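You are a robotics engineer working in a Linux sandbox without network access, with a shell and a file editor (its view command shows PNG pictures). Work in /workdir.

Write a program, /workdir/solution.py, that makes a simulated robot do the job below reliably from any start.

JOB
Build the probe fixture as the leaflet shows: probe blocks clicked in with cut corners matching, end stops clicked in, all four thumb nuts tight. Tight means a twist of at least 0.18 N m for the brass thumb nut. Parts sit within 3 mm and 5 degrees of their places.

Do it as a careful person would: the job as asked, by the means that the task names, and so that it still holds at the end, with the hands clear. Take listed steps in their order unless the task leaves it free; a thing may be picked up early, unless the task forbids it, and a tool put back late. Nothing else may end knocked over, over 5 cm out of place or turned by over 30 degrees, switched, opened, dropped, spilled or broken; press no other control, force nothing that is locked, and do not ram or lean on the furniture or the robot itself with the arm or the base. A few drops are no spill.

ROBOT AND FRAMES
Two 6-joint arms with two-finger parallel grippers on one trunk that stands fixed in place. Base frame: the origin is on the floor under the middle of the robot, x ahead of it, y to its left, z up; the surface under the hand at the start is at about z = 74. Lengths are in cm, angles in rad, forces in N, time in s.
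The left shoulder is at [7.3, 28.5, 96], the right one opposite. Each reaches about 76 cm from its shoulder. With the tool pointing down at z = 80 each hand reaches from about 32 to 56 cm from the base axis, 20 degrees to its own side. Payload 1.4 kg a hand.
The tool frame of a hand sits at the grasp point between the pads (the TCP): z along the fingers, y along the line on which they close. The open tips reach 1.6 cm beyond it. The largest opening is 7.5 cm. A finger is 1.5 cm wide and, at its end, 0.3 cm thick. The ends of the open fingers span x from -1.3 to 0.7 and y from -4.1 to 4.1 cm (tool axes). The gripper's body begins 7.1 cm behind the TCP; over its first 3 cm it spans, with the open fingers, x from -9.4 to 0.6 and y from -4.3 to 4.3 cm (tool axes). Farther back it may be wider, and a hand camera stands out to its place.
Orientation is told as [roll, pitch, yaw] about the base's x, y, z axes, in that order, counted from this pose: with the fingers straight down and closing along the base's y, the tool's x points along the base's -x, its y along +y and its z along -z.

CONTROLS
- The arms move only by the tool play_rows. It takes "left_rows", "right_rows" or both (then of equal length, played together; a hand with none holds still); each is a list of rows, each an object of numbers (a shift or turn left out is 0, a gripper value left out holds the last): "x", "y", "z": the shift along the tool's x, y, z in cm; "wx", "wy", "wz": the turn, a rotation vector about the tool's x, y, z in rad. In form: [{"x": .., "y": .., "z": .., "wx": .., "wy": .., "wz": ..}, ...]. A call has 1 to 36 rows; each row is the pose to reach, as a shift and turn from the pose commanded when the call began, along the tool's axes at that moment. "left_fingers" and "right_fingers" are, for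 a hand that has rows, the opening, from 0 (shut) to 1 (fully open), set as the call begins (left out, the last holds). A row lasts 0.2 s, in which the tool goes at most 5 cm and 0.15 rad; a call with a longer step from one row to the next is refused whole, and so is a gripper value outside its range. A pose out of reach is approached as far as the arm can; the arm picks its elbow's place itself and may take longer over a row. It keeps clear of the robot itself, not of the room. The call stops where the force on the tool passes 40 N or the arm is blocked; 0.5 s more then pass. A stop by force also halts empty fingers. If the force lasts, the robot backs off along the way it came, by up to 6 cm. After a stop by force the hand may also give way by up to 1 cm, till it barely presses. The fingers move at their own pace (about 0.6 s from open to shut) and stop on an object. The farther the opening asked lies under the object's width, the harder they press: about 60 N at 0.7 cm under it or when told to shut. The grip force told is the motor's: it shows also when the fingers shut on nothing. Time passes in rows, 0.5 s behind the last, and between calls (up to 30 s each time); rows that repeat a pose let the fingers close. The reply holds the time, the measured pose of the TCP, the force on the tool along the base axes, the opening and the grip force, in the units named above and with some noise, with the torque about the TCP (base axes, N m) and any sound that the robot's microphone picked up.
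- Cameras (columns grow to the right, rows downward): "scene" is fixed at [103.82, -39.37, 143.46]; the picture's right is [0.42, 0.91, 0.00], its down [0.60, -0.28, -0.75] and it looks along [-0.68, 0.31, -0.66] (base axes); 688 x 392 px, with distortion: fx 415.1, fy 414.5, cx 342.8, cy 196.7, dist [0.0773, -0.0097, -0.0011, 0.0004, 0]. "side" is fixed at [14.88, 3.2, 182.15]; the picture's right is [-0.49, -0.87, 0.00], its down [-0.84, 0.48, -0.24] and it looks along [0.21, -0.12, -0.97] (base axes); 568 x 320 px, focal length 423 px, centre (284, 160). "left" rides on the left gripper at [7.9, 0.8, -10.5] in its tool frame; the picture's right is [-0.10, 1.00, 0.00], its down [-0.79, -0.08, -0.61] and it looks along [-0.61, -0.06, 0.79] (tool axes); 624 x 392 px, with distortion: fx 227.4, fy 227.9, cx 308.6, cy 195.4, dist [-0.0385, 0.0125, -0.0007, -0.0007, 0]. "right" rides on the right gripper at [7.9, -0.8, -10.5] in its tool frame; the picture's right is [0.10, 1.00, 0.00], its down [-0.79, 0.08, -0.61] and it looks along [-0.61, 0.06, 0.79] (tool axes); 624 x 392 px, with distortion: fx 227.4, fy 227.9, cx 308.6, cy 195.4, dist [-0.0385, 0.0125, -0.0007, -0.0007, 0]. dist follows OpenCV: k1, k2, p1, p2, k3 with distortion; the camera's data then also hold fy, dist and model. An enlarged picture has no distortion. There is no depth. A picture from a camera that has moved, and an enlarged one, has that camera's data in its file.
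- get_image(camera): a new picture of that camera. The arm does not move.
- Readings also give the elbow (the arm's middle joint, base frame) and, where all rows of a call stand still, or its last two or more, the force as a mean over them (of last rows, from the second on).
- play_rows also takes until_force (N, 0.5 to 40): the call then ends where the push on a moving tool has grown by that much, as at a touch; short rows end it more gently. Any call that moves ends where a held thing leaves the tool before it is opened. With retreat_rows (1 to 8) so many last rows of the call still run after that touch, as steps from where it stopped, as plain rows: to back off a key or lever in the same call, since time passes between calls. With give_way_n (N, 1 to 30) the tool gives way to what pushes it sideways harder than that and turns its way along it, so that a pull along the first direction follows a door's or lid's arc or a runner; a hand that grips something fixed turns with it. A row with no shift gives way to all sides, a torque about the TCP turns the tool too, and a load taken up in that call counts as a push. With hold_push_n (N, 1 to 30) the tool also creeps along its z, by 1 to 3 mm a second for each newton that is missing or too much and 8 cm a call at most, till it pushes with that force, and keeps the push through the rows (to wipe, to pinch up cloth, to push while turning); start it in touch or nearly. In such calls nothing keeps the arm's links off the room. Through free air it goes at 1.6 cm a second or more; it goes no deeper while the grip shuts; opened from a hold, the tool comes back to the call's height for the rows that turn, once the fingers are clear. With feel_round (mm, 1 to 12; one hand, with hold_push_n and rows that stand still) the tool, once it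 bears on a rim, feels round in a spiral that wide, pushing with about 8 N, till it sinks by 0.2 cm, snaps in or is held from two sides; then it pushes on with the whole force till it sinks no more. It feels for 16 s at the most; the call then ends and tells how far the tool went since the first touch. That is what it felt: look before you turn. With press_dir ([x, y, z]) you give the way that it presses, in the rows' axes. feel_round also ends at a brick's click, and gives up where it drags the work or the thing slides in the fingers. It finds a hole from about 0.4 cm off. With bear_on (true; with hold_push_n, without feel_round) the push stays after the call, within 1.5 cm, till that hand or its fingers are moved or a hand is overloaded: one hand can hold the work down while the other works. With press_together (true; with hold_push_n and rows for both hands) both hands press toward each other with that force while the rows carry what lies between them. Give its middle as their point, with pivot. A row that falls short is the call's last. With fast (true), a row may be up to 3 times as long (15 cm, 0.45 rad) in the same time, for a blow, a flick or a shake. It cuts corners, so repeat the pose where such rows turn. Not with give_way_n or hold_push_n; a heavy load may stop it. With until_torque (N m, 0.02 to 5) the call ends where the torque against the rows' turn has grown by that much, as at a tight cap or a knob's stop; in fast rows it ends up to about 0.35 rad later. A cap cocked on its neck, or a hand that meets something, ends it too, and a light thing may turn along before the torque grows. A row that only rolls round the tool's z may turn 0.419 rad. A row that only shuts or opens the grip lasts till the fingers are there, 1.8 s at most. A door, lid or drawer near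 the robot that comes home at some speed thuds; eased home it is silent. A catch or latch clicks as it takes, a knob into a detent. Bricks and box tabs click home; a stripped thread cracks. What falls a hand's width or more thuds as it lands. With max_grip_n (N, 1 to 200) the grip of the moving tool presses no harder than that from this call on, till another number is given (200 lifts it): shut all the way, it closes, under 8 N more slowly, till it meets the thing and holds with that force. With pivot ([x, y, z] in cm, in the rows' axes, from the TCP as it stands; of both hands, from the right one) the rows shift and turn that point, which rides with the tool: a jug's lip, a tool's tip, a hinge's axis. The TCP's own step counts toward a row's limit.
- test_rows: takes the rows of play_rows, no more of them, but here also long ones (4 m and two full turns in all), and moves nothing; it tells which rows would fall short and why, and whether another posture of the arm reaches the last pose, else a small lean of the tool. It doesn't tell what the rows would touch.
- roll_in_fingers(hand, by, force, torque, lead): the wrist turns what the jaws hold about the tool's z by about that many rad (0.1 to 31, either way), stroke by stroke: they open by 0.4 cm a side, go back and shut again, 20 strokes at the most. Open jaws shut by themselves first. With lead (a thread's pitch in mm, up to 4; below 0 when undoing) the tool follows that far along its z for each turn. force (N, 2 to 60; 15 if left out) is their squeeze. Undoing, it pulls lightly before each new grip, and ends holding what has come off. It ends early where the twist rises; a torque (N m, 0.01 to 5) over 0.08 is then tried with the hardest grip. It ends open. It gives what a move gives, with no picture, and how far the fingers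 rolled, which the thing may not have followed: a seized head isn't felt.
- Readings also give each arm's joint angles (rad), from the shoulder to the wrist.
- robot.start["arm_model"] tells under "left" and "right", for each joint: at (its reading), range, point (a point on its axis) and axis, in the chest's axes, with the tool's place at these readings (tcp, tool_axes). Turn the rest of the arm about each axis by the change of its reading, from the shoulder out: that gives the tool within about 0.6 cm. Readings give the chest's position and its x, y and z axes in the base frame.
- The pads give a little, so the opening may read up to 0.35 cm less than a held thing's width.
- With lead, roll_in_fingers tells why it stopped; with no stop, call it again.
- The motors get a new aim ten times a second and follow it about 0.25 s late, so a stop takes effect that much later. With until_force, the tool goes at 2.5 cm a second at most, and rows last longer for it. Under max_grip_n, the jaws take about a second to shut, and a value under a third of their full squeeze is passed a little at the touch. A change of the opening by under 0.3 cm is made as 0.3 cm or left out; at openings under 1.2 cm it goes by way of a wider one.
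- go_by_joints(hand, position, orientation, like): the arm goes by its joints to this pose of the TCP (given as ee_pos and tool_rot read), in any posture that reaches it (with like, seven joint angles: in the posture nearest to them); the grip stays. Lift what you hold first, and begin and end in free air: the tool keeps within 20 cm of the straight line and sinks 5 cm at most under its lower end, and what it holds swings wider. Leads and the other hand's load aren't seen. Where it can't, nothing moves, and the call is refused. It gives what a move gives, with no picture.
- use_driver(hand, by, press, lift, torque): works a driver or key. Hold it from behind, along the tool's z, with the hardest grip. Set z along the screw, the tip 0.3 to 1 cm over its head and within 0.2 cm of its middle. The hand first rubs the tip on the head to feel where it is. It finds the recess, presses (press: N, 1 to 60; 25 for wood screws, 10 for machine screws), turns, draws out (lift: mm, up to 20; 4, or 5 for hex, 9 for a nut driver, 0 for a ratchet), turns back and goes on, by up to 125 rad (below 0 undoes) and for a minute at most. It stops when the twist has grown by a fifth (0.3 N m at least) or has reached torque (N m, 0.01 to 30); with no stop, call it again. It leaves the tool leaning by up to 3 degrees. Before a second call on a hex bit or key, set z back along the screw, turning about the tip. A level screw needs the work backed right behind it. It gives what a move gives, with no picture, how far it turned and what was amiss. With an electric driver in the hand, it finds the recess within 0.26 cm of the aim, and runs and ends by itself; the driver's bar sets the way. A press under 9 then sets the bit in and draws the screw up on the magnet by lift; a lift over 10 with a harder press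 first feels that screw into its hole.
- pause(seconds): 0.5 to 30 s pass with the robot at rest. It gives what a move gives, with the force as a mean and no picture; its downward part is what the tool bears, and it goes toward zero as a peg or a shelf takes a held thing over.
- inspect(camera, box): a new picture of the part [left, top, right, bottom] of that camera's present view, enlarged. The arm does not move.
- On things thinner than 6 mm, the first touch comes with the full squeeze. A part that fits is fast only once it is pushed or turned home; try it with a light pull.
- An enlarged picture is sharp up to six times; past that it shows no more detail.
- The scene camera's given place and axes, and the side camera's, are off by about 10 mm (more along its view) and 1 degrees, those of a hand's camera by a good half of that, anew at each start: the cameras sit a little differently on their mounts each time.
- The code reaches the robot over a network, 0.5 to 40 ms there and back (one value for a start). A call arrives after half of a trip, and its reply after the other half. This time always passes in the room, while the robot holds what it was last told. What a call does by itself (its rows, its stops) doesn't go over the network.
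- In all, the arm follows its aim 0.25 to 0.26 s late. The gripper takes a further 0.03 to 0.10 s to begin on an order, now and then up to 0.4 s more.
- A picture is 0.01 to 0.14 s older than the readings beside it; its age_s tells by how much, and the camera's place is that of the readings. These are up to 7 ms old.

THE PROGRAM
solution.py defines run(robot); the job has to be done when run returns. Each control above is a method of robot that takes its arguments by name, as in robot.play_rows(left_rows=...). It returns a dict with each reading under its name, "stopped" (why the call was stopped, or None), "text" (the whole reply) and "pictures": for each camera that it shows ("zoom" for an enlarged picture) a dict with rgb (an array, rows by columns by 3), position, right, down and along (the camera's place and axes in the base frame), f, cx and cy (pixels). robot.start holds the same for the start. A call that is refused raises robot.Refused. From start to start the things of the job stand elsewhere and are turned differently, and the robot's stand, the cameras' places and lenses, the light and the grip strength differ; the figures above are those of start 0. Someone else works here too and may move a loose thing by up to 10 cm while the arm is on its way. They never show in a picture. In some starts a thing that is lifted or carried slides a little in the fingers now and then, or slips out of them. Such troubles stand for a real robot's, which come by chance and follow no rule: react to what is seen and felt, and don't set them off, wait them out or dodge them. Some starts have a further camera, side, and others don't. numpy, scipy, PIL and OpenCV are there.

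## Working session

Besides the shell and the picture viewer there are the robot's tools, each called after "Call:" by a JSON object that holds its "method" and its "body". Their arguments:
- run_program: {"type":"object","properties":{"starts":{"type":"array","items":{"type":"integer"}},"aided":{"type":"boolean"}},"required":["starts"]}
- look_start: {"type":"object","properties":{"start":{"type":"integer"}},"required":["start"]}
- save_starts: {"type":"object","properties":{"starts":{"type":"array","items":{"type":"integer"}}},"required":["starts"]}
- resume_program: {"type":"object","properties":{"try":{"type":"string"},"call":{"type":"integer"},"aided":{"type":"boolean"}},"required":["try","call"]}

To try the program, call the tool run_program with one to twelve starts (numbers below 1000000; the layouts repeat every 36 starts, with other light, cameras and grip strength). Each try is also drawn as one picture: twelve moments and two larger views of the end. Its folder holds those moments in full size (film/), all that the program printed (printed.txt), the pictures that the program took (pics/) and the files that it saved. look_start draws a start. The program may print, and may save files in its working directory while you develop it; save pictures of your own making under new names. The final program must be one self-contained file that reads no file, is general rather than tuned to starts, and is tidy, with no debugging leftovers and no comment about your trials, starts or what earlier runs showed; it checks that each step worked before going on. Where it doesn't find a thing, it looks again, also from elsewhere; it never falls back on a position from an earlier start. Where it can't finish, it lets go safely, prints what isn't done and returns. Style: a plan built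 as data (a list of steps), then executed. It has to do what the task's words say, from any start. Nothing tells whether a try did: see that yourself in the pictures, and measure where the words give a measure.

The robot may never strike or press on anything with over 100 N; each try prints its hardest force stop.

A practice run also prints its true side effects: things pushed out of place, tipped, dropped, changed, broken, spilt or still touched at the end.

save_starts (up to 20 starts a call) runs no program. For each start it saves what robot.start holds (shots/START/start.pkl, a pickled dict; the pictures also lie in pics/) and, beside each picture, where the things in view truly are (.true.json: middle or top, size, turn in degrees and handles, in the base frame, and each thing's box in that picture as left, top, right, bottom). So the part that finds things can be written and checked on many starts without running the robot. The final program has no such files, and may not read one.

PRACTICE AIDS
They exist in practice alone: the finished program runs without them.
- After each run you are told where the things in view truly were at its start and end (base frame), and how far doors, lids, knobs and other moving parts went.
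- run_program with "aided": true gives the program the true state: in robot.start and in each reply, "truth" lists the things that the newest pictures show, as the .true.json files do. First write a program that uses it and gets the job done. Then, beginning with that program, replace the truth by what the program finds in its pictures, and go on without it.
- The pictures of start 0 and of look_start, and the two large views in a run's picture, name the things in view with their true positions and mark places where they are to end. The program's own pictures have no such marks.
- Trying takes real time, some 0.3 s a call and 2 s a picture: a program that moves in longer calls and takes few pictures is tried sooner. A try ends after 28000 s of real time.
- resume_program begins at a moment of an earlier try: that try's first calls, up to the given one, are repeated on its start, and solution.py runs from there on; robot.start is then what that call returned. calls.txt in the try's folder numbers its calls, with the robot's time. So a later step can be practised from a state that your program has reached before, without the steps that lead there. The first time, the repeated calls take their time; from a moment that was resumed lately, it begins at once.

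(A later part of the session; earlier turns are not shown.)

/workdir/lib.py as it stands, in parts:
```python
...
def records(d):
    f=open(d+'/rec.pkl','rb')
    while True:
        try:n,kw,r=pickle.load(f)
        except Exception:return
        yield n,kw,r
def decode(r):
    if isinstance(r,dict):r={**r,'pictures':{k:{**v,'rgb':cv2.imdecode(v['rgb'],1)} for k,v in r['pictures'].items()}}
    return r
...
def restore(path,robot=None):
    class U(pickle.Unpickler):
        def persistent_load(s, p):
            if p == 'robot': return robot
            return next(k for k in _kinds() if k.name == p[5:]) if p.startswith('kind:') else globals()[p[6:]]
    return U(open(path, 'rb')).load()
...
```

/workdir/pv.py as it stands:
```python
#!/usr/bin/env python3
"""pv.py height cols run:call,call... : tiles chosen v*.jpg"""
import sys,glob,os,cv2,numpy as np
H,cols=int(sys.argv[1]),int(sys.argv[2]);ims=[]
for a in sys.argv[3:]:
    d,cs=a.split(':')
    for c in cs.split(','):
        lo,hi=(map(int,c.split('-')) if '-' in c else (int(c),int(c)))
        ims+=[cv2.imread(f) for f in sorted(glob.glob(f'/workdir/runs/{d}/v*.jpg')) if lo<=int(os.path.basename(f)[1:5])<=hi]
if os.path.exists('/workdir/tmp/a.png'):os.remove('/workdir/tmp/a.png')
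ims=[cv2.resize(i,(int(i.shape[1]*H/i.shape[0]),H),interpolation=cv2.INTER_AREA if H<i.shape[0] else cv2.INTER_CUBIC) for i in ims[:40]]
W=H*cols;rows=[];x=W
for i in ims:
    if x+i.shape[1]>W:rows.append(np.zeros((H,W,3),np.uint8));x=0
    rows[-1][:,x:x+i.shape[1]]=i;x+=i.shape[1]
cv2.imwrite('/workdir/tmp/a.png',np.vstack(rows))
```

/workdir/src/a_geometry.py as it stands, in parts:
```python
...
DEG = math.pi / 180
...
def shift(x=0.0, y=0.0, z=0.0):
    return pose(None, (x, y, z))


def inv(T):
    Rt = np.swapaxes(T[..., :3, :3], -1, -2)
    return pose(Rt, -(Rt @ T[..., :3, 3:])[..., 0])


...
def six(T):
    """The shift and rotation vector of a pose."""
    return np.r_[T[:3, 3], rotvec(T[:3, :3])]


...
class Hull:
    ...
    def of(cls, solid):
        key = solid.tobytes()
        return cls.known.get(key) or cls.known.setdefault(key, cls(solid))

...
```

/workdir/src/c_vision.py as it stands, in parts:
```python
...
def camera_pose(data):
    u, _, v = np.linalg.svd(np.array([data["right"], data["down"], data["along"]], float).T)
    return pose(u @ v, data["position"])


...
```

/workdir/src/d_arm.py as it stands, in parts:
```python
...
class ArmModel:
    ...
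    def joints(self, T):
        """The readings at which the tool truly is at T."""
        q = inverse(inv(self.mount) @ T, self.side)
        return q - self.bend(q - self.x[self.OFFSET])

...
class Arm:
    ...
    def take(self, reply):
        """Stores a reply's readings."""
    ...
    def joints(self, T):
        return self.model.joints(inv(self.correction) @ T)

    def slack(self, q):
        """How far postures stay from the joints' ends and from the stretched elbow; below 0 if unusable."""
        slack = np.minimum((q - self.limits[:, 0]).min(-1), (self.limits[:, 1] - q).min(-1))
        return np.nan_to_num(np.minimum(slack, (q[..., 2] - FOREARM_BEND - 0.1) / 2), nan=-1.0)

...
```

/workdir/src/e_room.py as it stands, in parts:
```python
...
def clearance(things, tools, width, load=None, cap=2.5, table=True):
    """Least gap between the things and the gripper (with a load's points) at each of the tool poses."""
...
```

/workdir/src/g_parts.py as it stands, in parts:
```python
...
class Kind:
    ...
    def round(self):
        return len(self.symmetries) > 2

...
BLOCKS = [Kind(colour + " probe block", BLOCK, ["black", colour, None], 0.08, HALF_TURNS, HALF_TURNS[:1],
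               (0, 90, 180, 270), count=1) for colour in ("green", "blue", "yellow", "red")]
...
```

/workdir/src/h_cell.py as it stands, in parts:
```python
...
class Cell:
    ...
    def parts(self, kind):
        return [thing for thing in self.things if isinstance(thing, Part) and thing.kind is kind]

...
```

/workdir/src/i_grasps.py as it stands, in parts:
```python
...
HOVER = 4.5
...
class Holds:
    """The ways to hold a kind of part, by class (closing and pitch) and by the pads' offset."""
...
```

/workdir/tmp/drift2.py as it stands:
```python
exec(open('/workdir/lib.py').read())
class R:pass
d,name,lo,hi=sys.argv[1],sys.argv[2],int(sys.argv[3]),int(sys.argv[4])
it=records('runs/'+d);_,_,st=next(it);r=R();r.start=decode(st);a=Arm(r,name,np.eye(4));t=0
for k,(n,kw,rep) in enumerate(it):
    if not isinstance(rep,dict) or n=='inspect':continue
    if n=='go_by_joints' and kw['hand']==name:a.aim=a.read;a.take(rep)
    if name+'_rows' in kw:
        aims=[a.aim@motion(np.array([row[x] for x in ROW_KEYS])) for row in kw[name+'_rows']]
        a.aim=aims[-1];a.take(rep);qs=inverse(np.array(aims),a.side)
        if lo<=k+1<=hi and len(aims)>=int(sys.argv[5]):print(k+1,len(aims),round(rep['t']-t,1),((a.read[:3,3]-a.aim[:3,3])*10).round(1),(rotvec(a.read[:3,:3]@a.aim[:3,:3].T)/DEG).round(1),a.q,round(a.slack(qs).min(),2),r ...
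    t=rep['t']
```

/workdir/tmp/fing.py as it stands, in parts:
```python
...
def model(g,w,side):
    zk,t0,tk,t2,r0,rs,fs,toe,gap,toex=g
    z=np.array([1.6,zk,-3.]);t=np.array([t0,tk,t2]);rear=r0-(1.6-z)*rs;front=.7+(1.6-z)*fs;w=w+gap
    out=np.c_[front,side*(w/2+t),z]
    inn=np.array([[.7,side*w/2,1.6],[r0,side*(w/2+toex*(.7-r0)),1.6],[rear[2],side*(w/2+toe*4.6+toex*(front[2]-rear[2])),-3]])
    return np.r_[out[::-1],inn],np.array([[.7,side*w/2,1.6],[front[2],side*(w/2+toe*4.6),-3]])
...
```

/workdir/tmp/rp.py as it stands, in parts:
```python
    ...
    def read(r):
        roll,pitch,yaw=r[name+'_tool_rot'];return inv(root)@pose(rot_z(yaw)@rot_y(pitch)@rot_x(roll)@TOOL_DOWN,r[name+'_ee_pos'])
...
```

View /workdir/tmp/a.png

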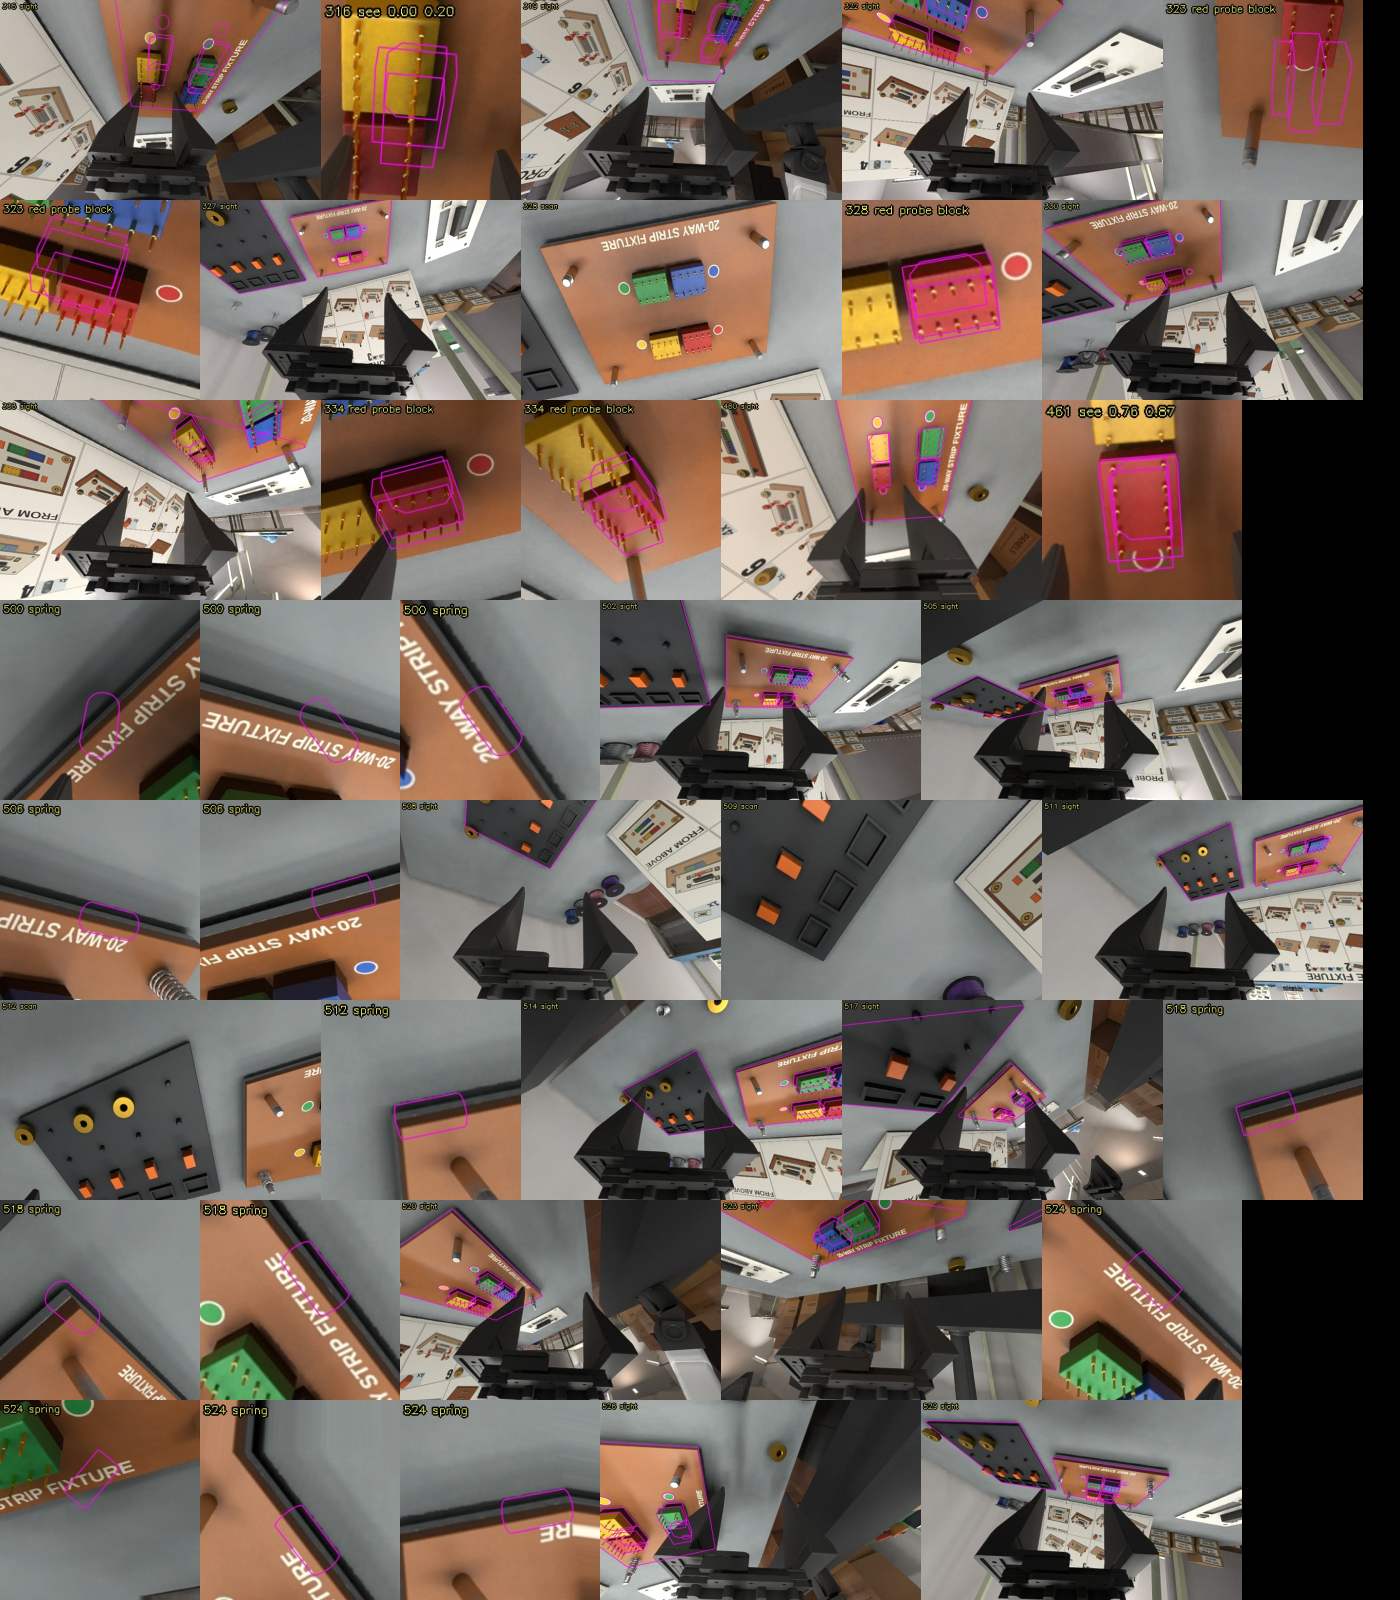

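```bash
cd /workdir && export OMP_NUM_THREADS=1; grep -h "marks" runs/032_start31/log.txt | sed -n '/^\[28/,$p' | cut -c1-120 | head -16; python3 tmp/drift2.py 032_start31 right 295 322 1 | cut -c1-110; ./lg 032_start28 0 999 'marks|SNAP|CPU|heat|above|displacement' | grep -E "spring.*\[-(19|2[0-3])\.|TROUBLE|pick spring|no grasp|see spring" | cut -c1-130 | tail -22; ./lg 032_start33 0 999 | grep -E "green|grasp"; rm -f tmp/a.png; ./pv.py 260 5 032_start28:536-542,676-682,772-784
```

```text
[28 40s] marks right 0.84 0.98 185 [-0.3  4.2  1.2  0.8 -0.3  0.1]
[30 42s] marks right 0.7 0.95 165 [ 1.6 -2.1  3.6  0.2 -0.3 -0.1]
[32 47s] marks right 0.82 0.91 170 [ 0.  -7.6 -0.4 -0.3 -0.2 -0.4]
[34 50s] marks right 0.26 0.96 368 [ 0.1 -1.8  2.1 -0.  -0.  -0.2]
[36 56s] marks right 0.34 0.94 425 [ 6.7 -5.2  0.6 -0.4 -0.2 -0.1]
[38 59s] marks right 0.14 0.95 420 [ 1.9  1.4  2.3 -0.1 -0.   0.1]
[40 66s] marks right 0.15 0.88 400 [ 2.2 -1.2  1.1  0.3  0.3 -0.1]
[48 76s] marks right 0.13 0.92 130 [-0.9  0.8  0.4  0.  -0.1  0.1]
[51 79s] marks right 0.2 0.9 26 [ 1.2 -2.5 -1.4 -0.2  0.   0. ]
[54 81s] marks right 0.15 0.94 153 [-0.5  1.1 -1.6 -0.1 -0.1  0.2]
[57 88s] marks right 0.11 0.91 206 [ 0.5  0.5 -0.5  0.2 -0.4  0.3]
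[60 92s] marks right 0.09 0.94 188 [ 0.2 -0.7 -0.9 -0.  -0.2 -0.2]
[63 94s] marks right 0.11 0.0 0 [-0.3  0.3  0.3  0.   0.   0. ]
[67 100s] marks left 0.15 0.97 98 [-2.1 -2.  -0.1  0.1  0.1 -0.2]
[70 102s] marks left 0.13 0.96 154 [-0.5 -0.5 -0.8  0.1  0.1 -0.1]
[73 119s] marks left 0.12 0.82 248 [-2.4 -1.2  0.5 -0.2  0.  -0. ]
297 3 1.2 [-0.2 -1.4 -0.5] [ 0.1  0.4 -0. ] [ 0.83  1.21  0.57  1.06  1.36 -0.67] 0.11 0]]
298 5 1.5 [-1.3 -3.  -5.5] [-0.5  0.3 -0.2] [ 0.83  1.21  0.62  1.03  1.36 -0.67] 0.11 0]]
301 5 1.7 [ 0.1 -0.1  0.6] [ 0.2 -0.2 -0.1] [ 0.83  1.22  0.58  1.04  1.36 -0.67] 0.11 0]]
302 5 1.5 [-1.1 -1.5 -5.6] [-0.5  0.4 -0.2] [ 0.83  1.23  0.6   1.03  1.36 -0.67] 0.11 0]]
303 5 1.5 [-0.5 -0.2 -0.5] [ 0.  -0.1 -0.2] [ 0.83  1.22  0.59  1.04  1.36 -0.67] 0.11 0]]
304 5 1.5 [-0.8  0.2 -3. ] [-0.1  0.2 -0.1] [ 0.83  1.23  0.62  1.01  1.36 -0.67] 0.12 0]]
305 3 1.1 [ 5.6  6.  13.5] [ 1.6 -1.3  0.1] [ 0.83  1.24  0.61  1.01  1.36 -0.67] 0.14 0.0, 1.0]]
306 3 1.1 [11.  12.7 29.3] [ 3.4 -2.9  0. ] [ 0.83  1.24  0.61  1.01  1.36 -0.67] 0.15 0.0, 1.0]]
307 3 1.1 [19.1 22.7 49.9] [ 5.9 -5.   0.1] [ 0.83  1.24  0.61  1.01  1.35 -0.68] 0.15 0.0, 1.0]]
308 3 1.1 [28.1 32.7 69.6] [ 8.2 -7.   0. ] [ 0.83  1.24  0.61  1.01  1.35 -0.67] 0.16 2, -0.0001, 1.0]]
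309 3 1.1 [35.3 41.4 84.3] [10.4 -8.7  0. ] [ 0.84  1.23  0.66  0.98  1.35 -0.67] 0.17 3, -0.0001, 1.0]] heard
310 5 1.5 [11.  10.7 30.9] [ 3.1 -2.8 -0.1] [ 0.83  1.22  0.65  0.98  1.35 -0.67] 0.17 0.0, 1.0]]
311 3 1.2 [3.8 2.8 9.4] [ 0.9 -0.8 -0.1] [ 0.83  1.22  0.64  0.99  1.35 -0.68] 0.16 0]]
312 3 1.1 [1.4 0.3 1.9] [ 0.  -0.1 -0.1] [ 0.83  1.23  0.62  1.01  1.35 -0.68] 0.15 0]]
313 1 0.9 [ 0.1 -0.6 -3.2] [-0.3  0.2  0. ] [ 0.83  1.23  0.63  1.    1.35 -0.68] 0.15 0]]
314 4 1.4 [ 0.3 -0.4 -0.6] [ 0.1 -0.1 -0. ] [ 0.83  1.24  0.48  1.15  1.35 -0.68] 0.06 0]]
317 3 1.3 [1.  1.3 4.6] [ 0.3 -0.4 -0. ] [ 0.83  1.24  0.47  1.15  1.36 -0.68] 0.06 0]]
318 4 1.4 [-2.4 -2.9 -8.9] [-1.4  1.1  0.3] [ 0.79  1.05  0.71  1.03  1.17 -0.67] 0.09 0]]
321 15 3.7 [ 0.3 -1.7 -4.1] [-0.6  0.3  0.4] [1.04 0.92 1.08 0.53 1.89 0.58] 0.2 0]]
401 see spring [0.93 -1.08 -1.01 0.01 0.01 -0.13] m 0.63 n 45 fill 0.87
408 see spring [-3.7 0.18 4.02 0.01 -0.72 0.] m 1.00 n 23 fill 0.98
412 see spring [2.56 0.01 -0.57 0.01 -0.17 -0.] m 0.87 n 20 fill 0.98
451 see spring [2.79 -0.74 -1.4 -0.69 -0.21 -0.37] m 0.69 n 31 fill 0.93
457 pick spring right cost 2.3 open 3.2 lean 30 rest None
460 see spring [3.23 -1.26 -1.32 -0.06 -0.06 0.08] m 0.74 n 52 fill 0.94
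469 see spring [1.16 -0.06 1.77 -0. 0.05 0.] m 0.55 n 11 fill 0.98
485 see spring [1.7 0.32 -2.16 0.7 0.03 -0.12] m 0.61 n 28 fill 0.89
536 identify spring 1 [-21.38 -18.48 0.95] up [0.06 0.75 0.66] yaw -20 m 0.89 fill 0.84 score 5.0 gap -0.43
542 identify spring 2 [-21.42 -17.98 0.38] up [-0. 1. 0.] yaw 2 m 0.30 fill 0.83 score 4.1 gap -0.32
542 TROUBLE put a spring on the near right post - the spring is not where it was
649 TROUBLE put a spring on the near right post - no spring was found
670 identify spring 2 [-21.95 -18.75 0.85] up [-0.01 1. 0.04] yaw 96 m 0.16 fill 0.79 score 2.3 gap 0.10
676 identify spring 2 [-21.6 -18.72 1.09] up [0. 0. 1.] yaw 0 m 0.50 fill 0.84 score 6.7 gap -0.21
682 identify spring 2 [-21.56 -18.86 0.77] up [0. -0. 1.] yaw -2 m 0.28 fill 0.82 score 3.0 gap -0.53
682 TROUBLE put a spring on the near right post - the spring is not where it was
765 identify spring 2 [-21.31 -18.76 0.65] up [-0. 0. 1.] yaw 0 m 0.37 fill 0.81 score 2.5 gap -0.65
771 identify spring 2 [-21.49 -18.7 0.84] up [-0. -0. 1.] yaw 3 m 0.68 fill 0.89 score 7.5 gap -0.46
777 identify spring 2 [-21.54 -18.79 1.02] up [-0. 0. 1.] yaw -1 m 0.56 fill 0.83 score 6.9 gap -0.28
777 pick spring left cost 1.0 open 3.2 lean 15 rest None
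781 see spring [0. 0. -0. 0. 0. 0.] m 0.00 n 0 fill 0.00
781 TROUBLE put a spring on the near right post - the spring doesn't lie as it did
71 identify green 1 [-19.85 -36.44 1.62] up [0. -0. 1.] yaw -106 m 0.80 fill 0.99 score 10.1 gap 0.29
96 identify green 2 [-20. -36.39 1.21] up [0. 0. 1.] yaw 74 m 0.79 fill 0.95 score 8.6 gap -0.12
100 key green [0.85 -0.37 0.37] 0.33
103 key green [0.86 -0.41 0.32] 0.8
103 keyed green 74 [0. 0. 1.]
103 no grasp green [-20. -36.39 1.33]
103 TROUBLE click in the green - no way was found to take a green probe block to its place
105 no grasp green [-20. -36.39 1.33]
105 TROUBLE click in the green - no way was found to take a green probe block to its place
107 no grasp green [-20. -36.39 1.33]
107 TROUBLE click in the green - no way was found to take a green probe block to its place
109 no grasp green [-20. -36.39 1.33]
109 TROUBLE click in the green - no way was found to take a green probe block to its place
```

View /workdir/tmp/a.png

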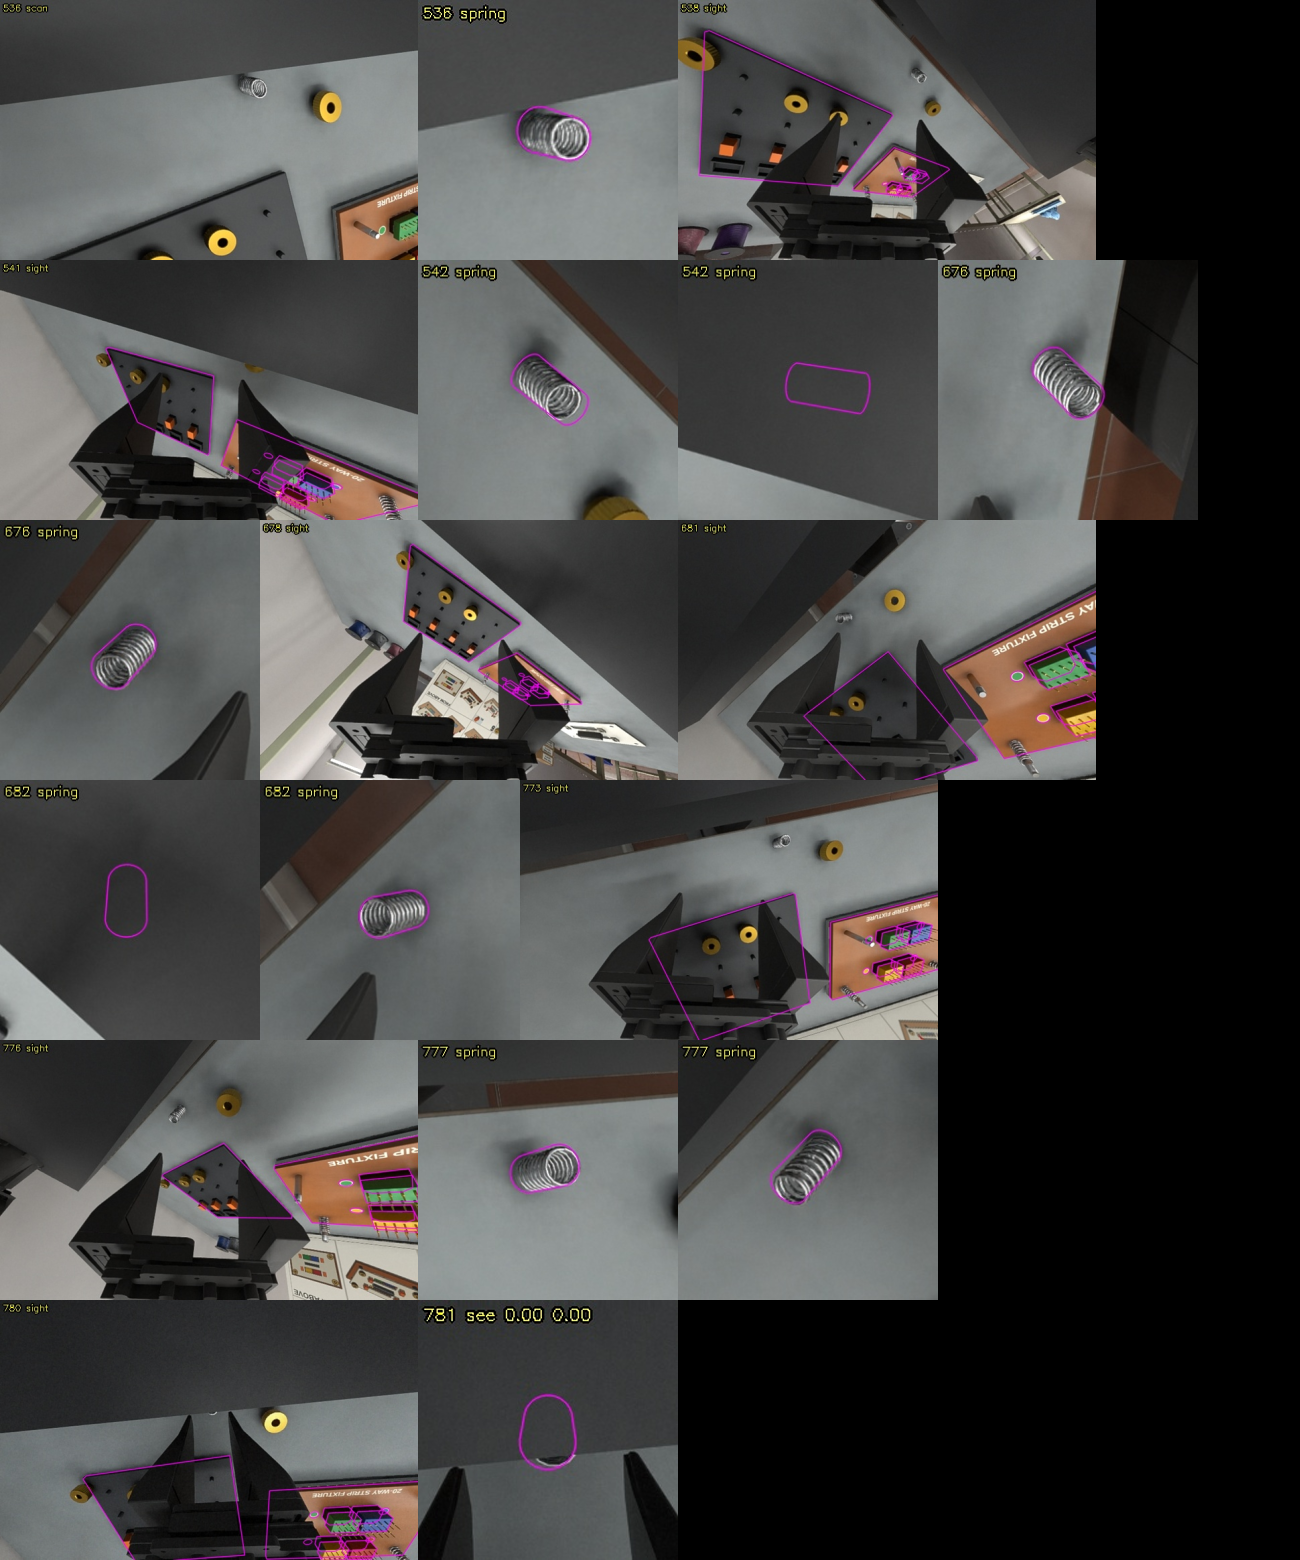

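```bash
cd /workdir && export OMP_NUM_THREADS=1; ./lg 032_start31 283 335 'SNAP' | grep marks; cat > tmp/t.py <<'EOF'
exec(open('/workdir/lib.py').read())
cell=restore('runs/032_start31/snap_3.pkl');arm=cell.arms[1]
for k,(n,kw,rep) in enumerate(records('runs/032_start31')):
    if n!='inspect' and k>0 and isinstance(rep,dict):arm.take(rep)
    if k in (299,315,319,322,333):
        z=decode(rep)['pictures']['zoom'];a=cell.arms[kw['camera']=='right']
        print(k,kw['camera'],six(inv(arm.root@arm.read)@camera_pose(z)@inv(arm.model.told_eye)),arm.q,np.array(arm.reply['right_joint angles']))
cell=restore('runs/032_start33/snap_0.pkl')
print([(t.name[:6],t.T[:3,3].round(1).tolist()) for t in cell.things], [a.model.mount[:3,3] for a in cell.arms])
part=cell.parts(BLOCKS[0])[0];arm=cell.arms[1];h=Holds.of(part.kind)
tools=part.T@h.tools[:,0];q=arm.joints(tools)
for c in range(len(tools)):
    if abs(h.pitches[c])<1.1 and c%2==0:print(c//48*90,round(h.pitches[c]/DEG),q[c],round(arm.slack(q[c]),2),round(arm.slack(arm.joints(shift(z=HOVER)@tools[c])),2),clearance([cell.trunk],tools[c],3.3).round(1))
EOF
python3 tmp/t.py
```

```text
285 marks right 0.09 0.96 170 [-0.5 -0.4 -0. 0.1 -0.2 0.1]
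295 marks right 0.08 0.73 209 [4.3 3. 1.2 -0.1 -0.1 -0.1]
299 marks right 0.08 0.95 281 [0.1 -0.4 0.8 -0.1 -0. -0.]
315 marks right 0.08 0.09 27 [1.3 -0.4 -1.6 0. -0.1 0.1]
319 marks right 0.08 0.03 7 [-0.3 0. 0.2 0. 0. 0.]
322 marks right 0.09 0.96 189 [-1.4 1.2 0.4 0.1 0.2 0.2]
327 marks right 0.09 0.77 223 [2. -0.9 1.2 0.1 0.1 -0.4]
330 marks right 0.08 0.82 280 [0.4 2.1 -1.6 0.1 0.4 0.2]
333 marks right 0.08 0.91 212 [0.9 -0. 0.4 0. -0.1 -0.1]
299 right [-0.1   0.1  -0.04 -0.   -0.   -0.  ] [ 0.83  1.21  0.62  1.03  1.36 -0.67] [ 0.83  1.21  0.    0.62  1.03  1.36 -0.67]
315 right [-0.1   0.1  -0.03  0.   -0.   -0.  ] [ 0.83  1.24  0.48  1.15  1.35 -0.68] [ 0.83  1.24  0.    0.48  1.15  1.35 -0.68]
319 right [-0.07  0.08 -0.03 -0.   -0.   -0.  ] [ 0.79  1.05  0.71  1.03  1.17 -0.67] [ 0.79  1.05  0.    0.7   1.04  1.17 -0.67]
322 right [ 0.    0.04 -0.05 -0.   -0.   -0.  ] [1.04 0.92 1.08 0.53 1.89 0.58] [1.04 0.92 0.   1.08 0.53 1.89 0.58]
333 right [-0.02  0.07 -0.1  -0.   -0.   -0.  ] [0.7  0.73 1.42 0.32 1.48 0.03] [0.7  0.73 0.   1.41 0.33 1.48 0.04]
[('base', [0.0, 0.0, 0.0]), ('leafle', [14.7, 3.3, 0.0]), ('trunk', [-36.2, -7.8, -75.0]), ('surrou', [0.0, 0.0, 0.0]), ('tray', [-1.7, -31.2, 0.0]), ('floati', [-1.5, 32.0, 0.0]), ('green ', [-20.0, -36.2, 0.0]), ('blue p', [6.3, -28.5, 0.7]), ('red pr', [6.2, -33.8, 0.7]), ('yellow', [-17.2, -7.9, 0.0]), ('end st', [0.6, -28.3, 0.7]), ('end st', [0.7, -22.8, 0.7]), ('end st', [0.5, -39.1, 0.7]), ('thumb ', [-16.6, 7.3, 0.0]), ('end st', [0.3, -33.8, 0.7]), ('thumb ', [-2.8, -39.3, 0.7]), ('thumb ', [-10.0, -34.0, 1.0]), ('thumb ', [-9.8, -28.3, 0.7]), ('spring', [-11.8, -21.7, 0.4]), ('spring', [-6.6, -39.1, 0.4]), ('spring', [-18.7, 1.0, 0.0]), ('spring', [-3.4, -47.2, 0.4])] [array([-32.71,  21.87,  21.96]), array([-31.99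, -37.73,  21.39])]
0 -60 [-1.14  1.    2.45  0.55  0.98  0.46] 0.61 0.53 -7.0
0 -45 [-1.05  0.69  2.66  0.34  1.06  0.67] 0.4 0.37 -7.4
0 -30 [-0.89  0.37  2.84  0.19  1.16  0.93] 0.22 0.25 -7.5
0 -15 [-0.62  0.05  2.95  0.17  1.33  1.25] 0.1 0.18 -6.4
0 0 [-0.24 -0.15  2.98  0.26  1.58  1.65] 0.08 0.19 -5.5
0 15 [ 0.16 -0.09  2.9   0.39  1.81  2.06] 0.0 0.0 -4.5
0 30 [0.45 0.14 2.75 0.56 1.96 2.41] -0.35 -0.34 -3.8
0 45 [0.64 0.42 2.56 0.76 2.02 2.67] -0.61 -0.61 -3.4
0 60 [0.75 0.7  2.36 0.99 2.05 2.87] -0.81 -0.81 -3.0
90 -60 [-0.11  1.12  1.88  1.13  1.43  0.13] 0.41 0.32 -4.4
90 -45 [-0.1   0.87  2.11  0.89  1.45  0.17] 0.65 0.51 -1.9
90 -30 [-0.07  0.61  2.33  0.66  1.47  0.22] 0.72 0.7 -0.8
90 -15 [-0.04  0.34  2.56  0.43  1.51  0.27] 0.49 0.54 -0.7
90 0 [0.03 0.06 2.79 0.23 1.57 0.34] 0.26 0.35 -1.6
90 15 [ 0.14 -0.24  3.01  0.07  1.68  0.45] 0.05 0.17 -3.7
90 30 [ 0.39 -0.63  3.2   0.08  1.89  0.64] -0.14 0.02 -6.5
90 45 [ 0.96 -0.73  3.29  0.2   2.3   1.16] -0.23 -0.06 -10.2
90 60 [1.71 0.49 3.1  0.08 2.48 2.32] -0.26 -0.24 -10.8
180 -60 [ 0.84  1.05  2.09  0.93  1.97 -0.21] 0.6 0.5 -4.4
180 -45 [ 0.8   0.79  2.3   0.71  1.91 -0.33] 0.75 0.67 -2.8
180 -30 [ 0.73  0.52  2.51  0.5   1.84 -0.47] 0.55 0.56 -3.2
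180 -15 [ 0.61  0.25  2.7   0.33  1.73 -0.63] 0.36 0.41 -3.7
180 0 [ 0.42 -0.01  2.86  0.23  1.57 -0.84] 0.19 0.29 -4.0
180 15 [ 0.11 -0.19  2.96  0.2   1.33 -1.14] 0.09 0.2 -4.2
180 30 [-0.3  -0.13  2.98  0.25  1.05 -1.56] 0.08 0.18 -5.4
180 45 [-0.67  0.18  2.88  0.39  0.87 -2.06] 0.0 0.01 -5.9
180 60 [-0.92  0.56  2.7   0.62  0.82 -2.5 ] -0.44 -0.44 -6.3
270 -60 [ 2.25  1.11  2.75  0.14  2.1  -0.31] 0.3 0.2 -12.1
270 -45 [ 2.07  0.79  3.   -0.13  2.1  -0.59] 0.05 0.01 -9.5
270 -30 [ 1.62  0.3   3.22 -0.28  2.06 -1.16] -0.17 -0.08 -9.4
270 -15 [ 0.85 -0.51  3.23  0.24  1.8  -1.99] -0.18 -0.02 -8.4
270 0 [ 0.34 -0.34  3.07  0.34  1.57 -2.48] -0.42 -0.43 -6.8
270 15 [ 0.12 -0.03  2.86  0.5   1.47 -2.72] -0.66 -0.66 -5.4
270 30 [ 0.02  0.25  2.64  0.7   1.43 -2.85] -0.79 -0.79 -3.8
270 45 [-0.04  0.52  2.41  0.93  1.41 -2.94] -0.88 -0.88 -2.2
270 60 [-0.08  0.79  2.18  1.17  1.41 -3.  ] -0.94 -0.94 -2.6
```

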